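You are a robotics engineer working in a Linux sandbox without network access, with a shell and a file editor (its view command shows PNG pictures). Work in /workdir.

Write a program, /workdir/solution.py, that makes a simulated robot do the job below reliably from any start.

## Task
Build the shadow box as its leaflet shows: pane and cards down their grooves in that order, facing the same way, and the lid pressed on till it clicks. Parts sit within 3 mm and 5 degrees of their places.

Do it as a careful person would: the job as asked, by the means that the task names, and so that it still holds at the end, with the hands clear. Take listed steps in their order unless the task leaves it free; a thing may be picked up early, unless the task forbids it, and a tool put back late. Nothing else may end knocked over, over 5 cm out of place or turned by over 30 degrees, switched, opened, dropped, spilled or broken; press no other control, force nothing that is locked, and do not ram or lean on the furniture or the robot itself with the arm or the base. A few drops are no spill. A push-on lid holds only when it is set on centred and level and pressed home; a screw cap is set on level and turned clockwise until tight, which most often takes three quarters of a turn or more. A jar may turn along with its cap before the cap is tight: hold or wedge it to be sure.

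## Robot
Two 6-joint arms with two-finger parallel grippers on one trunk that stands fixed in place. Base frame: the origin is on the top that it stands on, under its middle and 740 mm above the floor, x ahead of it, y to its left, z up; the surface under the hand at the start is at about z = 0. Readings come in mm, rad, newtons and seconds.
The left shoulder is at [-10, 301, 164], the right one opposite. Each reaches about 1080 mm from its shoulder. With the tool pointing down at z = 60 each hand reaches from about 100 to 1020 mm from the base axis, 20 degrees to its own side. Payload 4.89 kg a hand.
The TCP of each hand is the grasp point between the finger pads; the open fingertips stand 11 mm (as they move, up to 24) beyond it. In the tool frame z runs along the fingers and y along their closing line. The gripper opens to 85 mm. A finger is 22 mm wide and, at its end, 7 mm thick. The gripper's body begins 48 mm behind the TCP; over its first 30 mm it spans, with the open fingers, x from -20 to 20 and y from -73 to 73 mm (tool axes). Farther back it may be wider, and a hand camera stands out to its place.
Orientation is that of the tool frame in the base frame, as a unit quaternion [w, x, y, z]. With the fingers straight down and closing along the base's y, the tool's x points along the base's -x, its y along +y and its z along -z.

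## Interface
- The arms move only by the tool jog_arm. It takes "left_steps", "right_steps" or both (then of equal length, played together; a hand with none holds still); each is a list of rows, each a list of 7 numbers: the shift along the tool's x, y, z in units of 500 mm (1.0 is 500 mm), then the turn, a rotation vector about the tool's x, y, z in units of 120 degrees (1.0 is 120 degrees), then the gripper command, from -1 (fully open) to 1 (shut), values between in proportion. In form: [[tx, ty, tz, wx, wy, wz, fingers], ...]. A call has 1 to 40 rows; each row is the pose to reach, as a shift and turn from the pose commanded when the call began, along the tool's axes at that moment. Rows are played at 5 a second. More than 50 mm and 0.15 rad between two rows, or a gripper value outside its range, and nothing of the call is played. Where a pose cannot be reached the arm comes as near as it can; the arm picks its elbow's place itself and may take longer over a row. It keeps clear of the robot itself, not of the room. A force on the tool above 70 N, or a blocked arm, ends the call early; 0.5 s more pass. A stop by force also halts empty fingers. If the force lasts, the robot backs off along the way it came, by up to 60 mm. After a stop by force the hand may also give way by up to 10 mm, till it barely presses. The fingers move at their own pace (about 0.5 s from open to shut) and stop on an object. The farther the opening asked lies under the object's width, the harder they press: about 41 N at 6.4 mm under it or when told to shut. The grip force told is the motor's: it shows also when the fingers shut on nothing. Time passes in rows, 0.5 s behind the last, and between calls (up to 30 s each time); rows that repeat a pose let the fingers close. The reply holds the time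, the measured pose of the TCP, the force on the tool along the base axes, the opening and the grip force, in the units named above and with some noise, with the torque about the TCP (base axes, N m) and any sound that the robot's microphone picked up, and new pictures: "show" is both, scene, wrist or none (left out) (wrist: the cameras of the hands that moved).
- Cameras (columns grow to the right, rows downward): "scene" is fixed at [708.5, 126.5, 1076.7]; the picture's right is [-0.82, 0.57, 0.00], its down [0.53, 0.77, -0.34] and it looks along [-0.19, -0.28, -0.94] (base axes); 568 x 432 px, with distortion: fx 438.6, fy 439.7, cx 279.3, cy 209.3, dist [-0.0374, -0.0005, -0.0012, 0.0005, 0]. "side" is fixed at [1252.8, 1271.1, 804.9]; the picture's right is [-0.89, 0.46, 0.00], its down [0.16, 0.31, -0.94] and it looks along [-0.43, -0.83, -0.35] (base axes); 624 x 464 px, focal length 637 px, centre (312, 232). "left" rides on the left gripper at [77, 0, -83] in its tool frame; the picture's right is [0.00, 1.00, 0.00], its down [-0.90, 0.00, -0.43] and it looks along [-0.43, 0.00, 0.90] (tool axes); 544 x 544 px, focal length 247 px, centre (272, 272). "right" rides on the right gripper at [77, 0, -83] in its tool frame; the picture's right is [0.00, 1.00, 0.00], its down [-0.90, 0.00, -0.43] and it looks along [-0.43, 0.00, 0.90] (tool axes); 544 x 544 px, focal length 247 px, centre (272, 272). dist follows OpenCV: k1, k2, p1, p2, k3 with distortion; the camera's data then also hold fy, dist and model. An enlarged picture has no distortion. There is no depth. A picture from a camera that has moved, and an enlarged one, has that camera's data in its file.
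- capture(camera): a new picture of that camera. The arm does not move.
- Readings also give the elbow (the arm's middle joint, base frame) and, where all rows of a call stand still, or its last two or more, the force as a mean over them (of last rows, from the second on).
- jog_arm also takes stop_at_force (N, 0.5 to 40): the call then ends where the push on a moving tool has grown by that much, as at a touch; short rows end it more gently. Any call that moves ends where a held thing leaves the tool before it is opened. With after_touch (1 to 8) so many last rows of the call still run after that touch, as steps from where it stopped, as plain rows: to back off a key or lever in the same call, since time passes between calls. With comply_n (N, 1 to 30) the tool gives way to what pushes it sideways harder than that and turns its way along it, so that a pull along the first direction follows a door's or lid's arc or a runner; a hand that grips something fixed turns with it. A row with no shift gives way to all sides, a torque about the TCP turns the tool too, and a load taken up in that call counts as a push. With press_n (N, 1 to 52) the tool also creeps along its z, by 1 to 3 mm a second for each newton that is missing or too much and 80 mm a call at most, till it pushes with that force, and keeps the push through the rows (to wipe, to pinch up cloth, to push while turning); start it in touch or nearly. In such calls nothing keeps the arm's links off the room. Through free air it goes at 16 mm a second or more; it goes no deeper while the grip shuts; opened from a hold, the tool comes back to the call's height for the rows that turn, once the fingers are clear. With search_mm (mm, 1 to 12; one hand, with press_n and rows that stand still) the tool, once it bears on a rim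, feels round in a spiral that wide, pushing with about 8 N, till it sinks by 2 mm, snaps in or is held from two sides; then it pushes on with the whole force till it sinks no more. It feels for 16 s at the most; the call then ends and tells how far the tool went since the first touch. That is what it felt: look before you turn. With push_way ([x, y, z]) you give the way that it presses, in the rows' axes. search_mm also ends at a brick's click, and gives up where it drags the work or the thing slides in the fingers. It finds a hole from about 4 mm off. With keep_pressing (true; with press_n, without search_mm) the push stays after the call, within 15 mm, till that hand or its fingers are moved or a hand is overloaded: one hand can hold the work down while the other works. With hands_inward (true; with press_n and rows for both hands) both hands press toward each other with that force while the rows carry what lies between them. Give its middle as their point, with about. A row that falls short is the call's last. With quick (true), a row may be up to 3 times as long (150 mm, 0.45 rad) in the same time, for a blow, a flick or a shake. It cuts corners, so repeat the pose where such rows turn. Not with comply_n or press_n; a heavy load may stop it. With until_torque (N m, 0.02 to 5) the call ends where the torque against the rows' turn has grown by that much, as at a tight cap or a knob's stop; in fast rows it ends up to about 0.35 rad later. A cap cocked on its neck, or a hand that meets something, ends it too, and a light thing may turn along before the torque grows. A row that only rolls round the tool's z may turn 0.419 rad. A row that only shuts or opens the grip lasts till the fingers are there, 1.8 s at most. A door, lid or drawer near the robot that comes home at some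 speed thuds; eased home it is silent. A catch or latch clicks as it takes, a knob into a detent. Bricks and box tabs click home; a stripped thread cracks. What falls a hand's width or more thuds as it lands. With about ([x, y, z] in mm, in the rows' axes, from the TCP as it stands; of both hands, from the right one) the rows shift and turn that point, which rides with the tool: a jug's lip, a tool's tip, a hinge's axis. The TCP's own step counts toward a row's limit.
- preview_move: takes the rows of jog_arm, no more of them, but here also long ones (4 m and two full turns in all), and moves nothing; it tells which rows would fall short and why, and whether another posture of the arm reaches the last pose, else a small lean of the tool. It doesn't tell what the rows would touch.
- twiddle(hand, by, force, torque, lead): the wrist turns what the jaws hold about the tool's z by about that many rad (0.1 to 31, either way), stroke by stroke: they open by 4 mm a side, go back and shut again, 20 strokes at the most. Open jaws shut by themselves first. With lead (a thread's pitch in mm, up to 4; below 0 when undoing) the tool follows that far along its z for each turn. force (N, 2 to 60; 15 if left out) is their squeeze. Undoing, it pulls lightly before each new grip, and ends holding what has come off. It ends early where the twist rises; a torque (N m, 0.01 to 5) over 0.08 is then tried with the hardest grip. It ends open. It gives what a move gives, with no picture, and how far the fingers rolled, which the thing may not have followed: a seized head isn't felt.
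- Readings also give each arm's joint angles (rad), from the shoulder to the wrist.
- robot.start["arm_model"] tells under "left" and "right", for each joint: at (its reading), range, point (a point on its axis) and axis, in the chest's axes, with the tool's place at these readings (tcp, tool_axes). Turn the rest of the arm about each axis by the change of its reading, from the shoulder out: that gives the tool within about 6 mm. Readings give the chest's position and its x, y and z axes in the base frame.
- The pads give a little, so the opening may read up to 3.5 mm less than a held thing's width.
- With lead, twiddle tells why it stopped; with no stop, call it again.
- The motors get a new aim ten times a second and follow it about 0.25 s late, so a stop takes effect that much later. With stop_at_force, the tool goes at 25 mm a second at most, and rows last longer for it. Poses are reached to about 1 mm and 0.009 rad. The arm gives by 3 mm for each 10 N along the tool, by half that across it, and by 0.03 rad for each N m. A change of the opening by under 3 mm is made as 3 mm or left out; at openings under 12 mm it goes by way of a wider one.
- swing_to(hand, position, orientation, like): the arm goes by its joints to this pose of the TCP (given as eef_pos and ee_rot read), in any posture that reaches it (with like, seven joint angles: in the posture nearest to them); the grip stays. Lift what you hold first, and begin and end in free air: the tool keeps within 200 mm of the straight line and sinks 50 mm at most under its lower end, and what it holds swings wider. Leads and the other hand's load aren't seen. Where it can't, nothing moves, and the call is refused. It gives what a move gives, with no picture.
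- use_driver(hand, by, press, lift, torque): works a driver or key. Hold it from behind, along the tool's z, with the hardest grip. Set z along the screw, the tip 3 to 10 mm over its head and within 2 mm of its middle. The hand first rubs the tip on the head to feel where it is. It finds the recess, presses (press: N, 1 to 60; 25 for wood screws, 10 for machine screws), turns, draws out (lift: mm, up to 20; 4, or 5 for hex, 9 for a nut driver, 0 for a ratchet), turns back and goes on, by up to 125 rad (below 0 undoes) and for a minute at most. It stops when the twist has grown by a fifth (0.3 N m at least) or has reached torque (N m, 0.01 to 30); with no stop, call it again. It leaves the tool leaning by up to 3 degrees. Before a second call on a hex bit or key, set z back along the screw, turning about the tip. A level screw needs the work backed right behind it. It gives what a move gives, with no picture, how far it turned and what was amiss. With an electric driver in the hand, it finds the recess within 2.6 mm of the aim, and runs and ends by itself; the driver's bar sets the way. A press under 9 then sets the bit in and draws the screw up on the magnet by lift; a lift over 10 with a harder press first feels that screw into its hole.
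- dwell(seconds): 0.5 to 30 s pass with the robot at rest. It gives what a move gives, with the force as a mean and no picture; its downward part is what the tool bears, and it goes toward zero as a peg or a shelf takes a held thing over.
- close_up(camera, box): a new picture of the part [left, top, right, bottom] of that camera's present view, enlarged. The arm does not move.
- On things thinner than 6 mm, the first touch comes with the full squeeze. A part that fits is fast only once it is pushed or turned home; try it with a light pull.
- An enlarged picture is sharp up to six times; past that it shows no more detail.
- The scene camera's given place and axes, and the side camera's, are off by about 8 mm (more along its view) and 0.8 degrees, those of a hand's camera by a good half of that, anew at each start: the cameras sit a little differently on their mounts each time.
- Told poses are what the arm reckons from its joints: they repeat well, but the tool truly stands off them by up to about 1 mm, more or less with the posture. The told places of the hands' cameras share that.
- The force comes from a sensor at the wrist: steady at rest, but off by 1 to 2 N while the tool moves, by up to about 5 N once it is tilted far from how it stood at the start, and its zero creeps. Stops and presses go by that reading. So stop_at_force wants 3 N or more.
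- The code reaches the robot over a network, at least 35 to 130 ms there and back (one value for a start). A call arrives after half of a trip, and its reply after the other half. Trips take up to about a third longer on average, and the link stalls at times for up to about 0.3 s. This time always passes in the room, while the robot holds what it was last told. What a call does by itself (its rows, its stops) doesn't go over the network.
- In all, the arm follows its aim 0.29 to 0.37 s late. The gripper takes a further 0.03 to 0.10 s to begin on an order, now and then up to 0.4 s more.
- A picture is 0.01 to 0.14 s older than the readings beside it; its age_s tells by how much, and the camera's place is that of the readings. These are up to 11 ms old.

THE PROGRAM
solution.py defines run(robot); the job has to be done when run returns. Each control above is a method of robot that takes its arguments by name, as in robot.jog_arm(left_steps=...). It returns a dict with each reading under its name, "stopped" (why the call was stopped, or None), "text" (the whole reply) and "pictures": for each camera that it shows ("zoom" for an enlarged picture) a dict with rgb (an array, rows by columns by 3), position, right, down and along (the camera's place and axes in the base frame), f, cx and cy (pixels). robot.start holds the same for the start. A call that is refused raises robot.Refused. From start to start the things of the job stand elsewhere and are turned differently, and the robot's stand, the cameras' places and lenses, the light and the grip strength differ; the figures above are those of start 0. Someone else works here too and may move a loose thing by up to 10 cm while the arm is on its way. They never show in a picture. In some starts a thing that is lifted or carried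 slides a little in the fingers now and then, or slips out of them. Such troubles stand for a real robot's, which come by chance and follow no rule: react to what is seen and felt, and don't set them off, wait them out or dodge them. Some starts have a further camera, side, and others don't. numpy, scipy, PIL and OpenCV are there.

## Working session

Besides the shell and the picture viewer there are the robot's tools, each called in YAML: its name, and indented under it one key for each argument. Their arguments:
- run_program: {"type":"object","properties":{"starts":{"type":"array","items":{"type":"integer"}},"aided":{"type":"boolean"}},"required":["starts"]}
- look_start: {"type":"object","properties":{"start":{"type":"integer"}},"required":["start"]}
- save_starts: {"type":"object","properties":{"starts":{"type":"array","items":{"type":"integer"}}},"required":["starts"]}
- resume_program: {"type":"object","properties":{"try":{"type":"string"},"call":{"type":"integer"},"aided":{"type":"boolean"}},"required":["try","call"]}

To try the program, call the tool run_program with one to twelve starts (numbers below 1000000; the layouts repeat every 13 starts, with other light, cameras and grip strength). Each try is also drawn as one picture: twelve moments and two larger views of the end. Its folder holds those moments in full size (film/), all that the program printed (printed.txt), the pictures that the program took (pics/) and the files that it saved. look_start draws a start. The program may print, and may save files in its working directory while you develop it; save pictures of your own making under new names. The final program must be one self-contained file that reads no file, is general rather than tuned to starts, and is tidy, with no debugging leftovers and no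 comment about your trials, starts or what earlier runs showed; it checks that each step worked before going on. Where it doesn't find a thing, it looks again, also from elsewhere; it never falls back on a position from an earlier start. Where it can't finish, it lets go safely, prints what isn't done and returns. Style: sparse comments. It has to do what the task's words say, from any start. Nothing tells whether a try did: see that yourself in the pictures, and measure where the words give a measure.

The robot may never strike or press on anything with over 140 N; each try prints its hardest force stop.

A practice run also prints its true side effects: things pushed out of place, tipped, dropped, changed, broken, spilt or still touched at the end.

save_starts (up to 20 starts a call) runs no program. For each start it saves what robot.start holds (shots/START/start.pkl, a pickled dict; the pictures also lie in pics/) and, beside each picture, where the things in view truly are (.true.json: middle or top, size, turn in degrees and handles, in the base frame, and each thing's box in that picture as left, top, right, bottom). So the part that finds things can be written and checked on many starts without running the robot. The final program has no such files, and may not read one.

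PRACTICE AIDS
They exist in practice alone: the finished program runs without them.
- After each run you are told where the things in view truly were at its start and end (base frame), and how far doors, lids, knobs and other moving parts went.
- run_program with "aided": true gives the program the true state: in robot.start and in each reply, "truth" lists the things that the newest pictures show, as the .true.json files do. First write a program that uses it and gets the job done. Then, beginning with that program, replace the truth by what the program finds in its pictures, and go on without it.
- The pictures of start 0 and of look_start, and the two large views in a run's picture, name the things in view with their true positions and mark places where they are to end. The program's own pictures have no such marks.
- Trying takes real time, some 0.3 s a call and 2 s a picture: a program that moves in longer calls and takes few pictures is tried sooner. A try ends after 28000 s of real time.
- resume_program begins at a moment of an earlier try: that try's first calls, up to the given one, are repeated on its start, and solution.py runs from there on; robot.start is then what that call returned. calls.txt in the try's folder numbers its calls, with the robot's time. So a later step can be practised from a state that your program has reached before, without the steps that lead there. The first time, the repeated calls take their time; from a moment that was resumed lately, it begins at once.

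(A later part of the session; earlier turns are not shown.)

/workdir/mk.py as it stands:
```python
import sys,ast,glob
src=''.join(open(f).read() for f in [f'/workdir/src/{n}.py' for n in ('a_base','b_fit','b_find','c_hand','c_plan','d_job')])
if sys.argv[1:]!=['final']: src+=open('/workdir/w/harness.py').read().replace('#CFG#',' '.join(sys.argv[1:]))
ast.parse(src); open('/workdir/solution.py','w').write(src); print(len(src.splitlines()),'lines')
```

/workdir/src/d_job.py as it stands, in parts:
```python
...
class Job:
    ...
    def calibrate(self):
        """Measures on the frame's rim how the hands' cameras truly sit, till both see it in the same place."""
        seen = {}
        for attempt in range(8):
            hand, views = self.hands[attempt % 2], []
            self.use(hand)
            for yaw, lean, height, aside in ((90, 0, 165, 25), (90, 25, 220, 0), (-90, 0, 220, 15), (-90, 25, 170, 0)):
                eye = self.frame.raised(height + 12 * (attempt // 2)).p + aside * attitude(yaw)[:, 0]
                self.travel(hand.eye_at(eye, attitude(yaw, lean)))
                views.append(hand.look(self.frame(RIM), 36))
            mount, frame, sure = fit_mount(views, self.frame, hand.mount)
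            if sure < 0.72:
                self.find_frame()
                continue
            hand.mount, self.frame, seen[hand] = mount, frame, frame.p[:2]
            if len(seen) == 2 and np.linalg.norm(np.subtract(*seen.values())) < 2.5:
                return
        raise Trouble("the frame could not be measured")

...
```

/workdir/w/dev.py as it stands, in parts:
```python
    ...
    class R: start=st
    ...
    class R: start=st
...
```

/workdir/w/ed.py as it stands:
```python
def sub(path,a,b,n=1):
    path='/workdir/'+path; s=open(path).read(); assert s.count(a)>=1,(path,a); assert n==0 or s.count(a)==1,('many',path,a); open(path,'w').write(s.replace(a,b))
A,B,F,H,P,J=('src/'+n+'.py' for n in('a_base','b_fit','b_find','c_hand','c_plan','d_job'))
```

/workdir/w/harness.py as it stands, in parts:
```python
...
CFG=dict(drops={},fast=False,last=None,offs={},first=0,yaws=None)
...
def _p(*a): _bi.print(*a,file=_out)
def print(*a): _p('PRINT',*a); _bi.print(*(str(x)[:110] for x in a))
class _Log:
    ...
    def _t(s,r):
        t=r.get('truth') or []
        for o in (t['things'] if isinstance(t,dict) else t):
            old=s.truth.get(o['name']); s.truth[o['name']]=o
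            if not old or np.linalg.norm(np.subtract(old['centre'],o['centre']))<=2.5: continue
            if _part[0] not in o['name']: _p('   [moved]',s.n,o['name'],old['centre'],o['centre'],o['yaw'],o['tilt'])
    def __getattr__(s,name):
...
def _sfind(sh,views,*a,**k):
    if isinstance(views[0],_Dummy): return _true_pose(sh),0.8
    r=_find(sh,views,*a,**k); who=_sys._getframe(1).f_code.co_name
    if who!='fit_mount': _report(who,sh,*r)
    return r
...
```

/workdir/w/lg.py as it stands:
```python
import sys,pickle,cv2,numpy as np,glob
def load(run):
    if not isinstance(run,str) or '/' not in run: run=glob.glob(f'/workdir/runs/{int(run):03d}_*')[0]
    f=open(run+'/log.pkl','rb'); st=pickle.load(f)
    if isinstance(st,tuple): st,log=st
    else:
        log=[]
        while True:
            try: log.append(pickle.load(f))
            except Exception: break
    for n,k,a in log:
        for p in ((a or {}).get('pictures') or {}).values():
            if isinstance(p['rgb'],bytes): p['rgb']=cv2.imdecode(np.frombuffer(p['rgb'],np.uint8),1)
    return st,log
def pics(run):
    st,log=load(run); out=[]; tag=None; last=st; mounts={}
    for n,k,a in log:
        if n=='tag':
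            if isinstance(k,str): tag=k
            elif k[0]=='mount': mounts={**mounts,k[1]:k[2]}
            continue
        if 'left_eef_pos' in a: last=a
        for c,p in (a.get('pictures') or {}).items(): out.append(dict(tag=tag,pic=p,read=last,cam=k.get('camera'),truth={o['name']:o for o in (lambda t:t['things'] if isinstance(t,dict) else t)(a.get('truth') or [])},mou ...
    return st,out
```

```bash
cd /workdir && python3 - <<'E'
import sys; sys.path.insert(0,'w')
from ed import *
sub(J,"""        seen = {}
        for attempt in range(8):
            hand, views = self.hands[attempt % 2], []
""","""        hands, seen = sorted(self.hands, key=lambda hand: hand.outward * self.frame.p[1]), {}
        for attempt in range(8):
            hand, views = hands[attempt % 2], []
""")
W='w/harness.py'
sub(W,"if _part[0] not in o['name']: _p(","if _part[0] not in o['name'] or CFG['first']: _p(")
E
python3 mk.py "CFG['first']=2; CFG['last']=2"
```

```text
1405 lines
```

resume_program:
  try: "016_start201"
  call: 100
  aided: true

```text
start 201: the program ran to its end; ended at 782 s after 220 calls; force stops 0; side effects: none; picture: runs/018_start201/film.png
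truly, at the start (base frame, mm): shadow box frame middle [445.0, 0.0, 70.0], turned 90.0 degrees; white rimmed pane middle [571.0, 220.0, 59.0], turned 90.0 degrees; black scenery card middle [501.0, -220.0, 59.0], turned 90.0 degrees; purple scenery card middle [472.0, 220.0, 59.0], turned 90.0 degrees; blue scenery card middle [580.0, -220.0, 59.0], turned 90.0 degrees; teal scenery card middle [420.0, -220.0, 59.0], turned 90.0 degrees; pink scenery card middle [370.0, 220.0, 59.0], turned 90.0 degrees; yellow scenery card middle [341.0, -220.0, 59.0], turned 90.0 degrees; shadow box lid middle [580.0, 0.0, 26.0], turned 90.0 degrees; shadow box leaflet middle [182.0, -14.0, 133.0], turned 87.0 degrees
truly, at the end (base frame, mm): shadow box frame middle [449.0, -2.0, 70.0], turned 92.0 degrees; white rimmed pane middle [571.0, 220.0, 59.0], turned 90.0 degrees; black scenery card middle [441.0, -3.0, 73.0], turned 92.0 degrees; purple scenery card middle [472.0, 220.0, 59.0], turned 90.0 degrees; blue scenery card middle [580.0, -220.0, 59.0], turned 90.0 degrees; teal scenery card middle [450.0, -218.0, 26.0], turned 90.0 degrees; pink scenery card middle [432.0, -4.0, 73.0], turned 92.0 degrees; yellow scenery card middle [422.0, -3.0, 73.0], turned 92.0 degrees; shadow box lid middle [580.0, 0.0, 26.0], turned 90.0 degrees
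teal: it is not down in its groove
teal: it does not go into its groove
teal: it does not go into its groove
Not done: teal, blue, purple, black, pane, lid. Stopped because the left arm did not get through: it fell shor
```

```bash
cd /workdir; cut -c1-190 runs/018_start201/log.txt | head -90
```

```text
  5 locate box frame [440.2  -1.7 129.5] -0.0 sure 0.65 err [-4.8 -1.7 -0.5] -0.0 tilt 0
  14 <genexpr> box frame [449.1   2.  120.3] -0.1 sure 0.55 err [ 4.1  2.  -9.7] -0.1 tilt 0
  14 <genexpr> box frame [448.4  -8.2 123.2] -0.1 sure 0.71 err [ 3.4 -8.2 -6.8] -0.1 tilt 0
  14 <genexpr> box frame [448.4   0.3 123.3] -0.0 sure 0.68 err [ 3.4  0.3 -6.7] -0.0 tilt 0
  14 <genexpr> box frame [446.2  -5.2 132.6] -0.1 sure 0.80 err [ 1.2 -5.2  2.6] -0.1 tilt 0
  14 <genexpr> box frame [446.2  -5.2 132.6] -0.1 sure 0.80 err [ 1.2 -5.2  2.6] -0.1 tilt 0
  14 <genexpr> box frame [446.2  -5.2 132.6] -0.1 sure 0.80 err [ 1.2 -5.2  2.6] -0.1 tilt 0
  14 <genexpr> box frame [443.5 -20.  144. ] 0.0 sure 0.32 err [ -1.5 -20.   14. ] 0.0 tilt 0
  14 <genexpr> box frame [449.2  -9.4 117.6] 0.1 sure 0.56 err [  4.2  -9.4 -12.4] 0.1 tilt 0
  14 <genexpr> box frame [448.5  -7.8 121.8] 0.0 sure 0.65 err [ 3.5 -7.8 -8.2] 0.0 tilt 0
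  14 <genexpr> box frame [445.    0.1 123.9] 0.0 sure 0.56 err [-0.   0.1 -6.1] 0.0 tilt 0
  14 <genexpr> box frame [446.3  -3.5 134.2] -0.0 sure 0.74 err [ 1.3 -3.5  4.2] -0.0 tilt 0
  14 <genexpr> box frame [446.3  -3.5 134.2] -0.0 sure 0.74 err [ 1.3 -3.5  4.2] -0.0 tilt 0
  14 <genexpr> box frame [446.3  -3.5 134.3] -0.0 sure 0.73 err [ 1.3 -3.5  4.3] -0.0 tilt 0
  14 <genexpr> box frame [446.3  -3.4 134.3] -0.0 sure 0.72 err [ 1.3 -3.4  4.3] -0.0 tilt 0
  14 <genexpr> box frame [445.9   8.5 119.7] -0.1 sure 0.67 err [  0.9   8.5 -10.3] -0.1 tilt 0
  14 <genexpr> box frame [445.9   0.  119.8] -0.0 sure 0.64 err [  0.9   0.  -10.2] -0.0 tilt 0
  14 <genexpr> box frame [443.2   6.3 127. ] -0.1 sure 0.48 err [-1.8  6.3 -3. ] -0.1 tilt 0
  14 <genexpr> box frame [443.9   4.7 131.9] -0.1 sure 0.73 err [-1.1  4.7  1.9] -0.1 tilt 0
  14 <genexpr> box frame [443.9   4.7 131.9] -0.1 sure 0.72 err [-1.1  4.7  1.9] -0.1 tilt 0
  14 <genexpr> box frame [443.9   4.7 132. ] -0.1 sure 0.71 err [-1.1  4.7  2. ] -0.1 tilt 0
  14 <genexpr> box frame [441.3  18.4 145.8] 0.0 sure 0.21 err [-3.7 18.4 15.8] 0.0 tilt 0
  14 <genexpr> box frame [447.9  -4.2 117.5] -0.1 sure 0.50 err [  2.9  -4.2 -12.5] -0.1 tilt 0
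  14 <genexpr> box frame [446.2   7.6 124.7] -0.0 sure 0.64 err [ 1.2  7.6 -5.3] -0.0 tilt 0
  14 <genexpr> box frame [446.2  -1.  124.7] -0.1 sure 0.64 err [ 1.2 -1.  -5.3] -0.1 tilt 0
  14 <genexpr> box frame [444.1   3.2 134.3] -0.1 sure 0.81 err [-0.9  3.2  4.3] -0.1 tilt 0
  14 <genexpr> box frame [444.1   3.2 134.4] -0.1 sure 0.80 err [-0.9  3.2  4.4] -0.1 tilt 0
  14 <genexpr> box frame [444.1   3.2 134.4] -0.1 sure 0.78 err [-0.9  3.2  4.4] -0.1 tilt 0
  14 <genexpr> box frame [442.2  -0.7 143.2] -0.0 sure 0.19 err [-2.8 -0.7 13.2] -0.0 tilt 0
  mount [0.6 3.4 4.9] [0.  0.2 0. ] [445.1  -0.1 129.5] -0.07 0.89
  24 <genexpr> box frame [444.7   3.6 120.4] 0.1 sure 0.77 err [-0.3  3.6 -9.6] 0.1 tilt 0
  24 <genexpr> box frame [444.7   3.5 120.4] 0.1 sure 0.77 err [-0.3  3.5 -9.6] 0.1 tilt 0
  24 <genexpr> box frame [444.7   3.5 120.5] 0.1 sure 0.75 err [-0.3  3.5 -9.5] 0.1 tilt 0
  24 <genexpr> box frame [443.    6.5 128.9] -0.1 sure 0.26 err [-2.   6.5 -1.1] -0.1 tilt 0
  24 <genexpr> box frame [442.4   7.9 133.3] 0.2 sure 0.31 err [-2.6  7.9  3.3] 0.2 tilt 0
  24 <genexpr> box frame [441.8   8.8 136.6] 0.1 sure 0.21 err [-3.2  8.8  6.6] 0.1 tilt 0
  24 <genexpr> box frame [457.7 -19.  145. ] 0.2 sure 0.20 err [ 12.7 -19.   15. ] 0.2 tilt 0
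  24 <genexpr> box frame [444.4  -0.9 119.9] -0.1 sure 0.81 err [ -0.6  -0.9 -10.1] -0.1 tilt 0
  24 <genexpr> box frame [444.3  -0.8 120.3] -0.1 sure 0.79 err [-0.7 -0.8 -9.7] -0.1 tilt 0
  24 <genexpr> box frame [444.3  -0.8 120.4] -0.1 sure 0.73 err [-0.7 -0.8 -9.6] -0.1 tilt 0
  24 <genexpr> box frame [444.3  -0.7 120.5] -0.0 sure 0.70 err [-0.7 -0.7 -9.5] -0.0 tilt 0
  24 <genexpr> box frame [442.5   3.  132.8] 0.0 sure 0.28 err [-2.5  3.   2.8] 0.0 tilt 0
  24 <genexpr> box frame [446.9   5.1 136.6] -0.4 sure 0.23 err [1.9 5.1 6.6] -0.4 tilt 0
  24 <genexpr> box frame [442.1   5.3 137. ] -0.1 sure 0.27 err [-2.9  5.3  7. ] -0.1 tilt 0
  24 <genexpr> box frame [444.4  -2.6 120.1] 0.2 sure 0.69 err [-0.6 -2.6 -9.9] 0.2 tilt 0
  24 <genexpr> box frame [444.4  -2.6 120.2] 0.2 sure 0.70 err [-0.6 -2.6 -9.8] 0.2 tilt 0
  24 <genexpr> box frame [444.4  -2.8 120.8] 0.2 sure 0.68 err [-0.6 -2.8 -9.2] 0.2 tilt 0
  24 <genexpr> box frame [444.3  26.6 121.5] 0.2 sure 0.29 err [-0.7 26.6 -8.5] 0.2 tilt 0
  24 <genexpr> box frame [442.7   1.9 132.8] 0.1 sure 0.21 err [-2.3  1.9  2.8] 0.1 tilt 0
  24 <genexpr> box frame [442.1  -6.7 137.4] 0.2 sure 0.20 err [-2.9 -6.7  7.4] 0.2 tilt 0
  24 <genexpr> box frame [442.1  -8.1 138.1] 0.2 sure 0.19 err [-2.9 -8.1  8.1] 0.2 tilt 0
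  24 <genexpr> box frame [444.4   1.8 120.3] 0.0 sure 0.64 err [-0.6  1.8 -9.7] 0.0 tilt 0
  24 <genexpr> box frame [444.4   1.7 120.4] 0.1 sure 0.64 err [-0.6  1.7 -9.6] 0.1 tilt 0
  24 <genexpr> box frame [444.4   1.7 120.4] 0.1 sure 0.64 err [-0.6  1.7 -9.6] 0.1 tilt 0
  24 <genexpr> box frame [446.7  -2.7 131.4] 0.2 sure 0.24 err [ 1.7 -2.7  1.4] 0.2 tilt 0
  24 <genexpr> box frame [446.7  -5.2 133.3] -0.1 sure 0.26 err [ 1.7 -5.2  3.3] -0.1 tilt 0
  24 <genexpr> box frame [446.7  -5.  133.9] 0.0 sure 0.24 err [ 1.7 -5.   3.9] 0.0 tilt 0
  24 <genexpr> box frame [448.1  -9.1 141.8] -0.4 sure 0.14 err [ 3.1 -9.1 11.8] -0.4 tilt 0
  mount [  1.    2.  -10.4] [ 0.1 -0.3  0.1] [444.4   0.4 130.6] -0.08 0.84
  28 locate teal [ 479.3 -208.8  108.5] -1.7 sure 0.20 err [18.1 11.2  5.5] -1.7 tilt 56
  32 locate teal [ 503.6 -219.8  109. ] -0.2 sure 0.54 err [45.1  0.2  6. ] -0.2 tilt 56
  32 locate blue [ 579.5 -219.3  108.2] -0.1 sure 0.86 err [-0.5  0.7 -0.8] -0.1 tilt 0
  32 locate purple [472.6 221.6 109.3] -0.1 sure 0.78 err [-1.   1.6  0.3] -0.1 tilt 2
  32 locate black [ 503.8 -218.9  108.5] -0.1 sure 0.78 err [-0.8  1.1 -0.5] -0.1 tilt 3
  32 locate pane [572.  218.7 110.7] 0.4 sure 0.55 err [-0.5 -1.3  1.7] 0.4 tilt 2
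  32 locate box lid [579.3   1.3  21.8] -0.1 sure 0.68 err [-0.7  1.3  0.3] -0.1 tilt 0
== teal 32 327 MB
  chose right -90 [-0.   4.2 -3.4] room 41
  34 pick_card teal [ 504.5 -219.2  109. ] -0.1 sure 0.75 err [42.4  0.8  6. ] -0.1 tilt 56
  38 grip right off [-40.9  -0.8  -6. ] tilt 55 tip [  0.1   0.2 -26. ] tool z [-0.01, -0.17, -0.98] grip 20.9 3.5
   [moved] 39 black scenery card [501.0, -220.0, 60.0] [500.0, -220.0, 211.0] 90.0 1
   [moved] 39 teal scenery card [460.0, -220.0, 53.0] [449.0, -220.0, 26.0] 90.0 90
   [moved] 40 black scenery card [500.0, -220.0, 211.0] [436.0, 0.0, 225.0] 90.0 1
  41 see_frame box frame [444.7   0.5 129.6] -0.1 sure 0.75 err [-0.3  0.5 -0.4] -0.1 tilt 0
   [moved] 42 black scenery card [436.0, 0.0, 225.0] [436.0, 0.0, 194.0] 90.0 1
  43 slide right off [  13.4 -220.8 -167.3] tilt 90 tip [  0.1   0.2 -26. ] tool z [-0.01, -0.17, -0.99] grip 14.0 1.8
   [moved] 44 black scenery card [436.0, 0.0, 194.0] [436.0, -1.0, 166.0] 90.0 1
   [moved] 45 black scenery card [436.0, -1.0, 166.0] [436.0, -1.0, 110.0] 90.0 1
   [moved] 46 black scenery card [436.0, -1.0, 110.0] [436.0, -1.0, 73.0] 90.0 0
  chose right -90 [-0.   4.2 -3.4] room 79
  49 see_frame box frame [444.8   0.5 129.7] 0.1 sure 0.76 err [-0.2  0.5 -0.3] 0.1 tilt 0
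  strip 0.0
PRINT teal: it is not down in its groove
  chose right -90 [-0.   4.2 -3.4] room 79
  60 see_frame box frame [444.6   0.3 129.5] 0.0 sure 0.75 err [-0.5  0.3 -0.5] 0.0 tilt 0
  strip 0.0
  68 hunt teal [ 497.9 -219.2   26. ] 158.1 sure 0.61 err [-1.1  1.   0.2] -21.9 tilt 90
  75 hunt teal [ 498.4 -219.5   26.1] 59.6 sure 0.77 err [-0.6  0.8  0. ] 59.6 tilt 90
  lies n [0.0, 0.0, -1.0] up [1.0, -0.0, 0.0] corners [27. 27. 27. 27.]
   [moved] 77 shadow box leaflet [182.0, -14.0, 133.0] [174.0, -15.0, 133.0] 86.0 0
```

```bash
cd /workdir && sed -i "s/if who!='fit_mount': _report/if who not in('fit_mount','<genexpr>'): _report/" w/harness.py; cut -c1-190 runs/018_start201/log.txt | sed -n '90,200p'; python3 - <<'E'
import sys; sys.path.insert(0,'w')
from dev import *
st,log=load('runs/018_start201'); c=0
for n,k,a in log:
    if n=='tag': continue
    c+=1
    if 74<=c<=90 and n=='jog_arm':
        s=[x for x in k if x.endswith('_steps')][0][:-6]; w,x,y,z=a[s+'_ee_rot']; R=Rotation.from_quat([x,y,z,w]).as_matrix()
        print(c,s,len(k[s+'_steps']),a[s+'_eef_pos'],R[:,2],R[:,0],a[s+'_joint angles'],a[s+'_elbow'],a['stopped'])
E
```

```text
   [moved] 77 shadow box leaflet [182.0, -14.0, 133.0] [174.0, -15.0, 133.0] 86.0 0
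   [moved] 78 shadow box leaflet [174.0, -15.0, 133.0] [166.0, -15.0, 133.0] 85.0 0
   [moved] 80 teal scenery card [449.0, -220.0, 26.0] [450.0, -223.0, 27.0] 89.0 91
  shut 80 right [ 395.8 -146.7   42.7] [0.5, -0.5, -0.7] F [-1.4  1.4  1.1] open 8.4
   [moved] 81 teal scenery card [450.0, -223.0, 27.0] [435.0, -209.0, 72.0] 79.0 120
   [moved] 82 teal scenery card [435.0, -209.0, 72.0] [435.0, -209.0, 260.0] 79.0 120
  82 scooped right off [-0.3 -2.9  0.6] tilt 120 tip [  0.   62.9 -92.9] tool z [0.5, -0.5, -0.71] grip 15.5 2.1
   [moved] 83 teal scenery card [435.0, -209.0, 260.0] [482.0, -1.0, 268.0] -91.0 74
  87 hunt teal [482.2  46.4 281.1] 179.3 sure 0.90 err [ 0.6 -0.7 -0.7] 0.3 tilt 74
  shut 91 left [482.4  42.1 283.7] [-0.01, -0.9, -0.44] F [ 0.2 -1.6  2.3] open 1.8
  91 grip left off [0.4 0.7 0.7] tilt 74 tip [ -0.2  -0.5 -27. ] tool z [-0.01, -0.9, -0.44] grip 15.0 1.8
   [moved] 93 shadow box leaflet [166.0, -15.0, 133.0] [178.0, -15.0, 133.0] 88.0 0
   [moved] 95 teal scenery card [482.0, -1.0, 268.0] [434.0, 23.0, 239.0] 180.0 37
   [moved] 96 teal scenery card [434.0, 23.0, 239.0] [436.0, 0.0, 225.0] 90.0 0
  97 see_frame box frame [445.2  -0.4 129.2] 0.1 sure 0.76 err [ 0.2 -0.4 -0.8] 0.1 tilt 0
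   [moved] 98 teal scenery card [436.0, 0.0, 225.0] [436.0, 0.0, 194.0] 90.0 0
  98 slide left off [0.  0.1 1. ] tilt 0 tip [ -0.2  -0.5 -27. ] tool z [0.0, -0.18, -0.98] grip 14.4 1.8
   [moved] 99 teal scenery card [436.0, 0.0, 194.0] [436.0, 0.0, 173.0] 90.0 0
   [stop] 99 stopped in row 22 (left hand): the force on the tool changed by as much as was asked; the  [436.3, 3.5, 219.0] [0.2, -0.6, 1.6] [0.12, 0.02, -0.03]
   [moved] 100 teal scenery card [436.0, 0.0, 173.0] [436.0, -1.0, 225.0] 90.0 1
  102 see_frame box frame [445.2  -0.5 128.7] 0.1 sure 0.78 err [ 0.2 -0.5 -1.3] 0.1 tilt 0
   [moved] 103 teal scenery card [436.0, 1.0, 225.0] [436.0, 1.0, 194.0] 90.0 0
  103 slide left off [-0.2 -0.1  1.1] tilt 0 tip [ -0.2  -0.5 -27. ] tool z [0.0, -0.17, -0.98] grip 14.3 1.8
   [moved] 104 teal scenery card [436.0, 1.0, 194.0] [436.0, 1.0, 173.0] 90.0 0
   [stop] 104 stopped in row 21 (left hand): the force on the tool changed by as much as was asked; the  [435.8, 4.7, 219.0] [0.3, -0.3, 1.4] [0.06, 0.02, -0.02]
   [moved] 105 teal scenery card [436.0, 1.0, 173.0] [435.0, 2.0, 224.0] 90.0 0
   [moved] 106 teal scenery card [435.0, 2.0, 224.0] [435.0, -2.0, 224.0] 90.0 0
  107 see_frame box frame [444.9  -0.6 129.1] 0.1 sure 0.80 err [-0.1 -0.6 -0.9] 0.1 tilt 0
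   [moved] 108 teal scenery card [435.0, -2.0, 224.0] [436.0, -2.0, 193.0] 90.0 0
  108 slide left off [0.2 0.4 0.2] tilt 0 tip [ -0.2  -0.5 -27. ] tool z [0.0, -0.18, -0.98] grip 14.8 1.8
   [moved] 109 teal scenery card [436.0, -2.0, 193.0] [436.0, -2.0, 178.0] 90.0 0
   [stop] 109 stopped in row 17 (left hand): the force on the tool changed by as much as was asked; the  [435.8, 1.9, 224.1] [0.3, 0.1, 0.9] [0.09, 0.04, -0.02]
   [moved] 110 teal scenery card [436.0, -2.0, 178.0] [436.0, -3.0, 225.0] 90.0 0
   [moved] 111 teal scenery card [436.0, -3.0, 225.0] [436.0, 3.0, 225.0] 90.0 0
  112 see_frame box frame [445.   -0.8 129. ] 0.1 sure 0.73 err [ 0.  -0.8 -1. ] 0.1 tilt 0
   [moved] 113 teal scenery card [436.0, 3.0, 225.0] [436.0, 3.0, 194.0] 90.0 0
  113 slide left off [-0.   0.3  1.1] tilt 0 tip [ -0.2  -0.5 -27. ] tool z [0.0, -0.17, -0.99] grip 14.3 1.8
   [moved] 114 teal scenery card [436.0, 3.0, 194.0] [436.0, 3.0, 179.0] 90.0 0
   [stop] 114 stopped in row 16 (left hand): the force on the tool changed by as much as was asked; the  [436.2, 6.1, 225.1] [0.6, -0.9, 1.6] [0.11, 0.08, -0.01]
   [moved] 115 teal scenery card [436.0, 3.0, 179.0] [435.0, 4.0, 225.0] 90.0 1
   [moved] 116 teal scenery card [435.0, 4.0, 225.0] [435.0, -5.0, 225.0] 90.0 0
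  117 see_frame box frame [444.8  -0.7 129.2] 0.1 sure 0.84 err [-0.2 -0.7 -0.8] 0.1 tilt 0
   [moved] 118 teal scenery card [435.0, -5.0, 224.0] [435.0, -5.0, 194.0] 90.0 0
  118 slide left off [-0.6 -0.4  1. ] tilt 0 tip [ -0.2  -0.5 -27. ] tool z [0.0, -0.18, -0.98] grip 14.4 1.8
   [moved] 119 teal scenery card [435.0, -5.0, 194.0] [435.0, -5.0, 180.0] 90.0 0
   [stop] 119 stopped in row 15 (left hand): the force on the tool changed by as much as was asked; the  [435.2, -0.9, 225.4] [0.1, -0.4, 1.7] [0.03, 0.01, -0.02]
   [moved] 120 teal scenery card [435.0, -5.0, 180.0] [435.0, -4.0, 225.0] 90.0 0
PRINT teal: it does not go into its groove
   [moved] 126 teal scenery card [435.0, -5.0, 225.0] [435.0, -4.0, 285.0] 90.0 0
   [moved] 127 teal scenery card [435.0, -4.0, 285.0] [500.0, -220.0, 280.0] 90.0 0
   [moved] 128 teal scenery card [500.0, -220.0, 280.0] [501.0, -218.0, 75.0] 90.0 0
   [stop] 128 stopped in row 11 (left hand): the force on the tool changed by as much as was asked; the  [501.2, -214.7, 123.8] [0.1, -0.2, 1.7] [0.08, 0.01, -0.03]
   [moved] 129 teal scenery card [501.0, -218.0, 75.0] [497.0, -218.0, 75.0] 90.0 4
   [moved] 130 teal scenery card [497.0, -218.0, 75.0] [450.0, -218.0, 26.0] 90.0 90
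  chose left -90 [-0.   4.2 -3.4] room 93
  134 see_frame box frame [445.1  -0.5 128.9] 0.0 sure 0.82 err [ 0.1 -0.5 -1.1] 0.0 tilt 0
  strip 0.0
  142 hunt teal [ 399.4 -217.5   25.8] -125.9 sure 0.70 err [-0.6  0.4 -0.1] 54.1 tilt 90
  149 hunt teal [ 399.8 -217.4   26.6] -19.4 sure 0.85 err [-0.2  0.5  0.3] -19.4 tilt 90
  lies n [0.01, -0.0, 1.0] up [-1.0, 0.0, 0.01] corners [25. 26. 25. 25.]
   [moved] 154 teal scenery card [450.0, -218.0, 26.0] [451.0, -221.0, 28.0] 90.0 89
  shut 154 right [ 398.  -144.3   40.9] [0.4, -0.7, -0.58] F [-0.9  0.5  0.8] open 9.1
   [moved] 155 teal scenery card [451.0, -221.0, 28.0] [443.0, -211.0, 82.0] 83.0 72
   [moved] 156 teal scenery card [443.0, -211.0, 82.0] [444.0, -211.0, 272.0] 82.0 72
  156 scooped right off [-0.9 -2.7 -1.4] tilt 72 tip [ 0.  58.7 -6.5] tool z [0.4, -0.7, -0.59] grip 15.1 2.1
   [moved] 157 teal scenery card [444.0, -211.0, 272.0] [482.0, 2.0, 269.0] -90.0 24
  161 hunt teal [481.4  21.5 314.8] 179.8 sure 0.84 err [ 0.4 -0.6  0. ] -0.2 tilt 24
  shut 164 left [481.4  24.1 310.6] [-0.0, -0.55, -0.83] F [ 0.8 -0.9  2.1] open 1.8
  164 grip left off [-0.4  0.6 -0. ] tilt 24 tip [  0.1  -0.  -26.4] tool z [-0.0, -0.55, -0.83] grip 13.7 1.8
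   [moved] 168 teal scenery card [481.0, 1.0, 269.0] [472.0, 10.0, 245.0] 0.0 12
   [moved] 169 teal scenery card [472.0, 10.0, 245.0] [437.0, -1.0, 224.0] 90.0 1
  170 see_frame box frame [449.4  -1.2 129.4] 2.3 sure 0.76 err [ 0.4  0.8 -0.6] 0.3 tilt 0
   [moved] 171 teal scenery card [437.0, -1.0, 224.0] [441.0, -2.0, 224.0] 92.0 0
  172 see_frame box frame [449.5  -0.9 129.2] 2.4 sure 0.64 err [ 0.5  1.1 -0.8] 0.4 tilt 0
   [moved] 173 teal scenery card [441.0, -2.0, 224.0] [441.0, -2.0, 193.0] 92.0 0
  173 slide left off [ 0.7 -0.5  0. ] tilt 0 tip [  0.1  -0.  -26.4] tool z [-0.01, 0.17, -0.99] grip 13.8 1.8
   [moved] 174 teal scenery card [441.0, -2.0, 193.0] [441.0, -2.0, 173.0] 92.0 0
   [stop] 174 stopped in row 21 (left hand): the force on the tool changed by as much as was asked; the  [440.8, -5.8, 220.1] [-0.1, 0.1, 1.0] [-0.01, -0.02, -0.05]
   [moved] 175 teal scenery card [441.0, -2.0, 173.0] [441.0, -1.0, 224.0] 92.0 0
  177 see_frame box frame [449.4  -1.1 129.1] 2.4 sure 0.76 err [ 0.4  0.9 -0.9] 0.4 tilt 0
   [moved] 178 teal scenery card [441.0, 0.0, 224.0] [440.0, 0.0, 193.0] 92.0 0
  178 slide left off [-0.1 -0.5 -0.1] tilt 0 tip [  0.1  -0.  -26.4] tool z [-0.01, 0.17, -0.99] grip 13.8 1.8
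   [moved] 179 teal scenery card [440.0, 0.0, 193.0] [440.0, 0.0, 178.0] 92.0 0
   [stop] 179 stopped in row 17 (left hand): the force on the tool changed by as much as was asked; the  [440.2, -3.9, 225.4] [-0.2, -0.2, 0.5] [-0.04, -0.05, -0.06]
   [moved] 180 teal scenery card [440.0, 0.0, 178.0] [440.0, 1.0, 225.0] 92.0 0
   [moved] 181 teal scenery card [440.0, 1.0, 225.0] [440.0, -3.0, 224.0] 92.0 0
  182 see_frame box frame [449.3  -0.9 128.9] 2.3 sure 0.73 err [ 0.3  1.1 -1.1] 0.3 tilt 0
   [moved] 183 teal scenery card [440.0, -3.0, 224.0] [440.0, -3.0, 188.0] 92.0 0
  183 slide left off [-0.2  0.1 -5.1] tilt 0 tip [  0.1  -0.  -26.4] tool z [-0.01, 0.17, -0.99] grip 14.5 2.1
   [moved] 184 teal scenery card [440.0, -3.0, 188.0] [441.0, -3.0, 173.0] 92.0 0
   [stop] 184 stopped in row 16 (left hand): the force on the tool changed by as much as was asked; the  [440.7, -7.4, 225.5] [0.2, 0.6, 0.7] [-0.11, 0.02, -0.04]
   [moved] 185 teal scenery card [441.0, -3.0, 173.0] [440.0, -3.0, 219.0] 92.0 0
   [moved] 186 teal scenery card [440.0, -3.0, 219.0] [440.0, 2.0, 218.0] 92.0 0
  187 see_frame box frame [449.5  -1.4 129.5] 2.4 sure 0.78 err [ 0.5  0.6 -0.5] 0.4 tilt 0
   [moved] 188 teal scenery card [440.0, 2.0, 218.0] [440.0, 2.0, 188.0] 92.0 0
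  188 slide left off [-0.2 -0.3 -5.5] tilt 0 tip [  0.1  -0.  -26.4] tool z [-0.0, 0.17, -0.99] grip 14.3 2.1
   [moved] 189 teal scenery card [440.0, 2.0, 188.0] [441.0, 3.0, 179.0] 92.0 1
   [stop] 189 stopped in row 11 (left hand): the force on the tool changed by as much as was asked; the  [441.1, -1.8, 231.7] [-0.3, 0.6, -0.2] [-0.1, -0.07, -0.03]
   [moved] 190 teal scenery card [441.0, 3.0, 179.0] [440.0, 3.0, 220.0] 92.0 1
   [moved] 191 teal scenery card [440.0, 3.0, 220.0] [440.0, -6.0, 219.0] 92.0 1
  192 see_frame box frame [449.5  -1.  129.2] 2.3 sure 0.71 err [ 0.5  1.  -0.8] 0.3 tilt 0
   [moved] 193 teal scenery card [440.0, -6.0, 219.0] [441.0, -6.0, 188.0] 92.0 0
  195 slide left off [ 0.6  0.5 -5.3] tilt 1 tip [  0.1  -0.  -26.4] tool z [-0.01, 0.17, -0.99] grip 14.2 2.1
   [moved] 196 teal scenery card [441.0, -5.0, 188.0] [441.0, -5.0, 180.0] 92.0 1
   [stop] 196 stopped in row 10 (left hand): the force on the tool changed by as much as was asked; the  [440.7, -9.5, 232.0] [0.0, 0.4, 0.7] [-0.08, -0.02, -0.03]
   [moved] 197 teal scenery card [441.0, -5.0, 180.0] [440.0, -5.0, 220.0] 92.0 0
PRINT teal: it does not go into its groove
   [moved] 203 teal scenery card [440.0, -5.0, 219.0] [440.0, -5.0, 277.0] 92.0 0
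   [moved] 204 teal scenery card [440.0, -5.0, 277.0] [416.0, -116.0, 277.0] 0.0 9
   [moved] 205 teal scenery card [416.0, -116.0, 277.0] [502.0, -218.0, 277.0] 90.0 0
   [moved] 206 teal scenery card [502.0, -218.0, 277.0] [502.0, -219.0, 75.0] 90.0 0
74 right 21 [412.2, -219.7, 322.5] [ 0.18  0.   -0.98] [-0.98  0.   -0.18] [0.202, -0.353, 0.0, 1.974, 1.796, 1.606, 0.202] [-85.0, -443.0, 563.0] None
76 right 15 [366.9, -116.5, 330.2] [ 0.5  -0.5  -0.71] [-0.71 -0.7  -0.  ] [0.864, -0.093, 0.0, 1.862, 1.684, 2.351, 0.122] [29.0, -446.1, 587.0] None
77 right 15 [366.3, -116.0, 77.6] [ 0.5  -0.5  -0.71] [-0.71 -0.71 -0.  ] [0.866, 0.269, 0.0, 2.241, 2.428, 2.351, 0.117] [128.1, -329.0, 573.9] None
78 right 4 [391.1, -141.3, 42.6] [ 0.5  -0.5  -0.71] [-0.71 -0.71 -0.  ] [0.785, 0.361, 0.0, 2.3, 2.658, 2.354, 0.003] [161.1, -308.9, 562.0] None
79 right 6 [395.9, -146.7, 42.4] [ 0.5  -0.5  -0.71] [-0.71 -0.71 -0.  ] [0.768, 0.363, 0.0, 2.307, 2.686, 2.354, -0.021] [163.1, -310.0, 561.1] None
80 right 4 [395.8, -146.7, 42.7] [ 0.5 -0.5 -0.7] [-0.71 -0.71 -0.  ] [0.771, 0.365, 0.0, 2.307, 2.684, 2.361, -0.017] [164.0, -309.0, 560.9] None
81 right 21 [395.8, -147.1, 141.9] [ 0.5  -0.5  -0.71] [-0.71 -0.71 -0.  ] [0.768, 0.115, 0.0, 2.232, 2.361, 2.354, -0.021] [90.0, -381.0, 586.0] None
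82 right 12 [396.0, -146.7, 329.4] [ 0.5  -0.5  -0.71] [-0.71 -0.71 -0.  ] [0.768, -0.126, 0.0, 1.92, 1.808, 2.354, -0.021] [16.9, -452.0, 586.0] None
83 right 23 [480.5, -81.8, 328.3] [ 0.01  0.89 -0.46] [-0.   -0.46 -0.89] [-0.026, -0.115, 0.0, 2.059, 1.906, 0.48, -1.611] [10.9, -411.9, 585.9] None
84 left 25 [554.7, 148.3, 320.8] [-0.   -0.89 -0.46] [ 0.01 -0.46  0.89] [-0.157, 0.031, 0.0, 1.869, 1.606, 0.504, 1.243] [74.1, 415.0, 588.9] None
86 left 7 [404.7, 148.5, 319.9] [-0.   -0.89 -0.46] [ 0.   -0.46  0.89] [-0.23, -0.36, 0.0, 2.162, 1.384, 0.529, 1.098] [-84.0, 378.9, 562.0] None
88 left 7 [482.4, 79.0, 294.0] [-0.01 -0.9  -0.44] [-0.01 -0.44  0.9 ] [-0.024, -0.061, 0.0, 2.11, 1.972, 0.457, 1.485] [33.9, 412.1, 588.0] None
89 left 4 [481.1, 41.8, 283.8] [-0.01 -0.9  -0.44] [-0.01 -0.44  0.9 ] [0.063, 0.005, 0.0, 2.128, 2.234, 0.457, 1.682] [62.0, 413.1, 588.9] None
90 left 2 [482.4, 42.0, 283.8] [-0.01 -0.9  -0.44] [-0.01 -0.44  0.9 ] [0.063, 0.007, 0.0, 2.126, 2.234, 0.457, 1.682] [63.1, 413.1, 589.0] None
```

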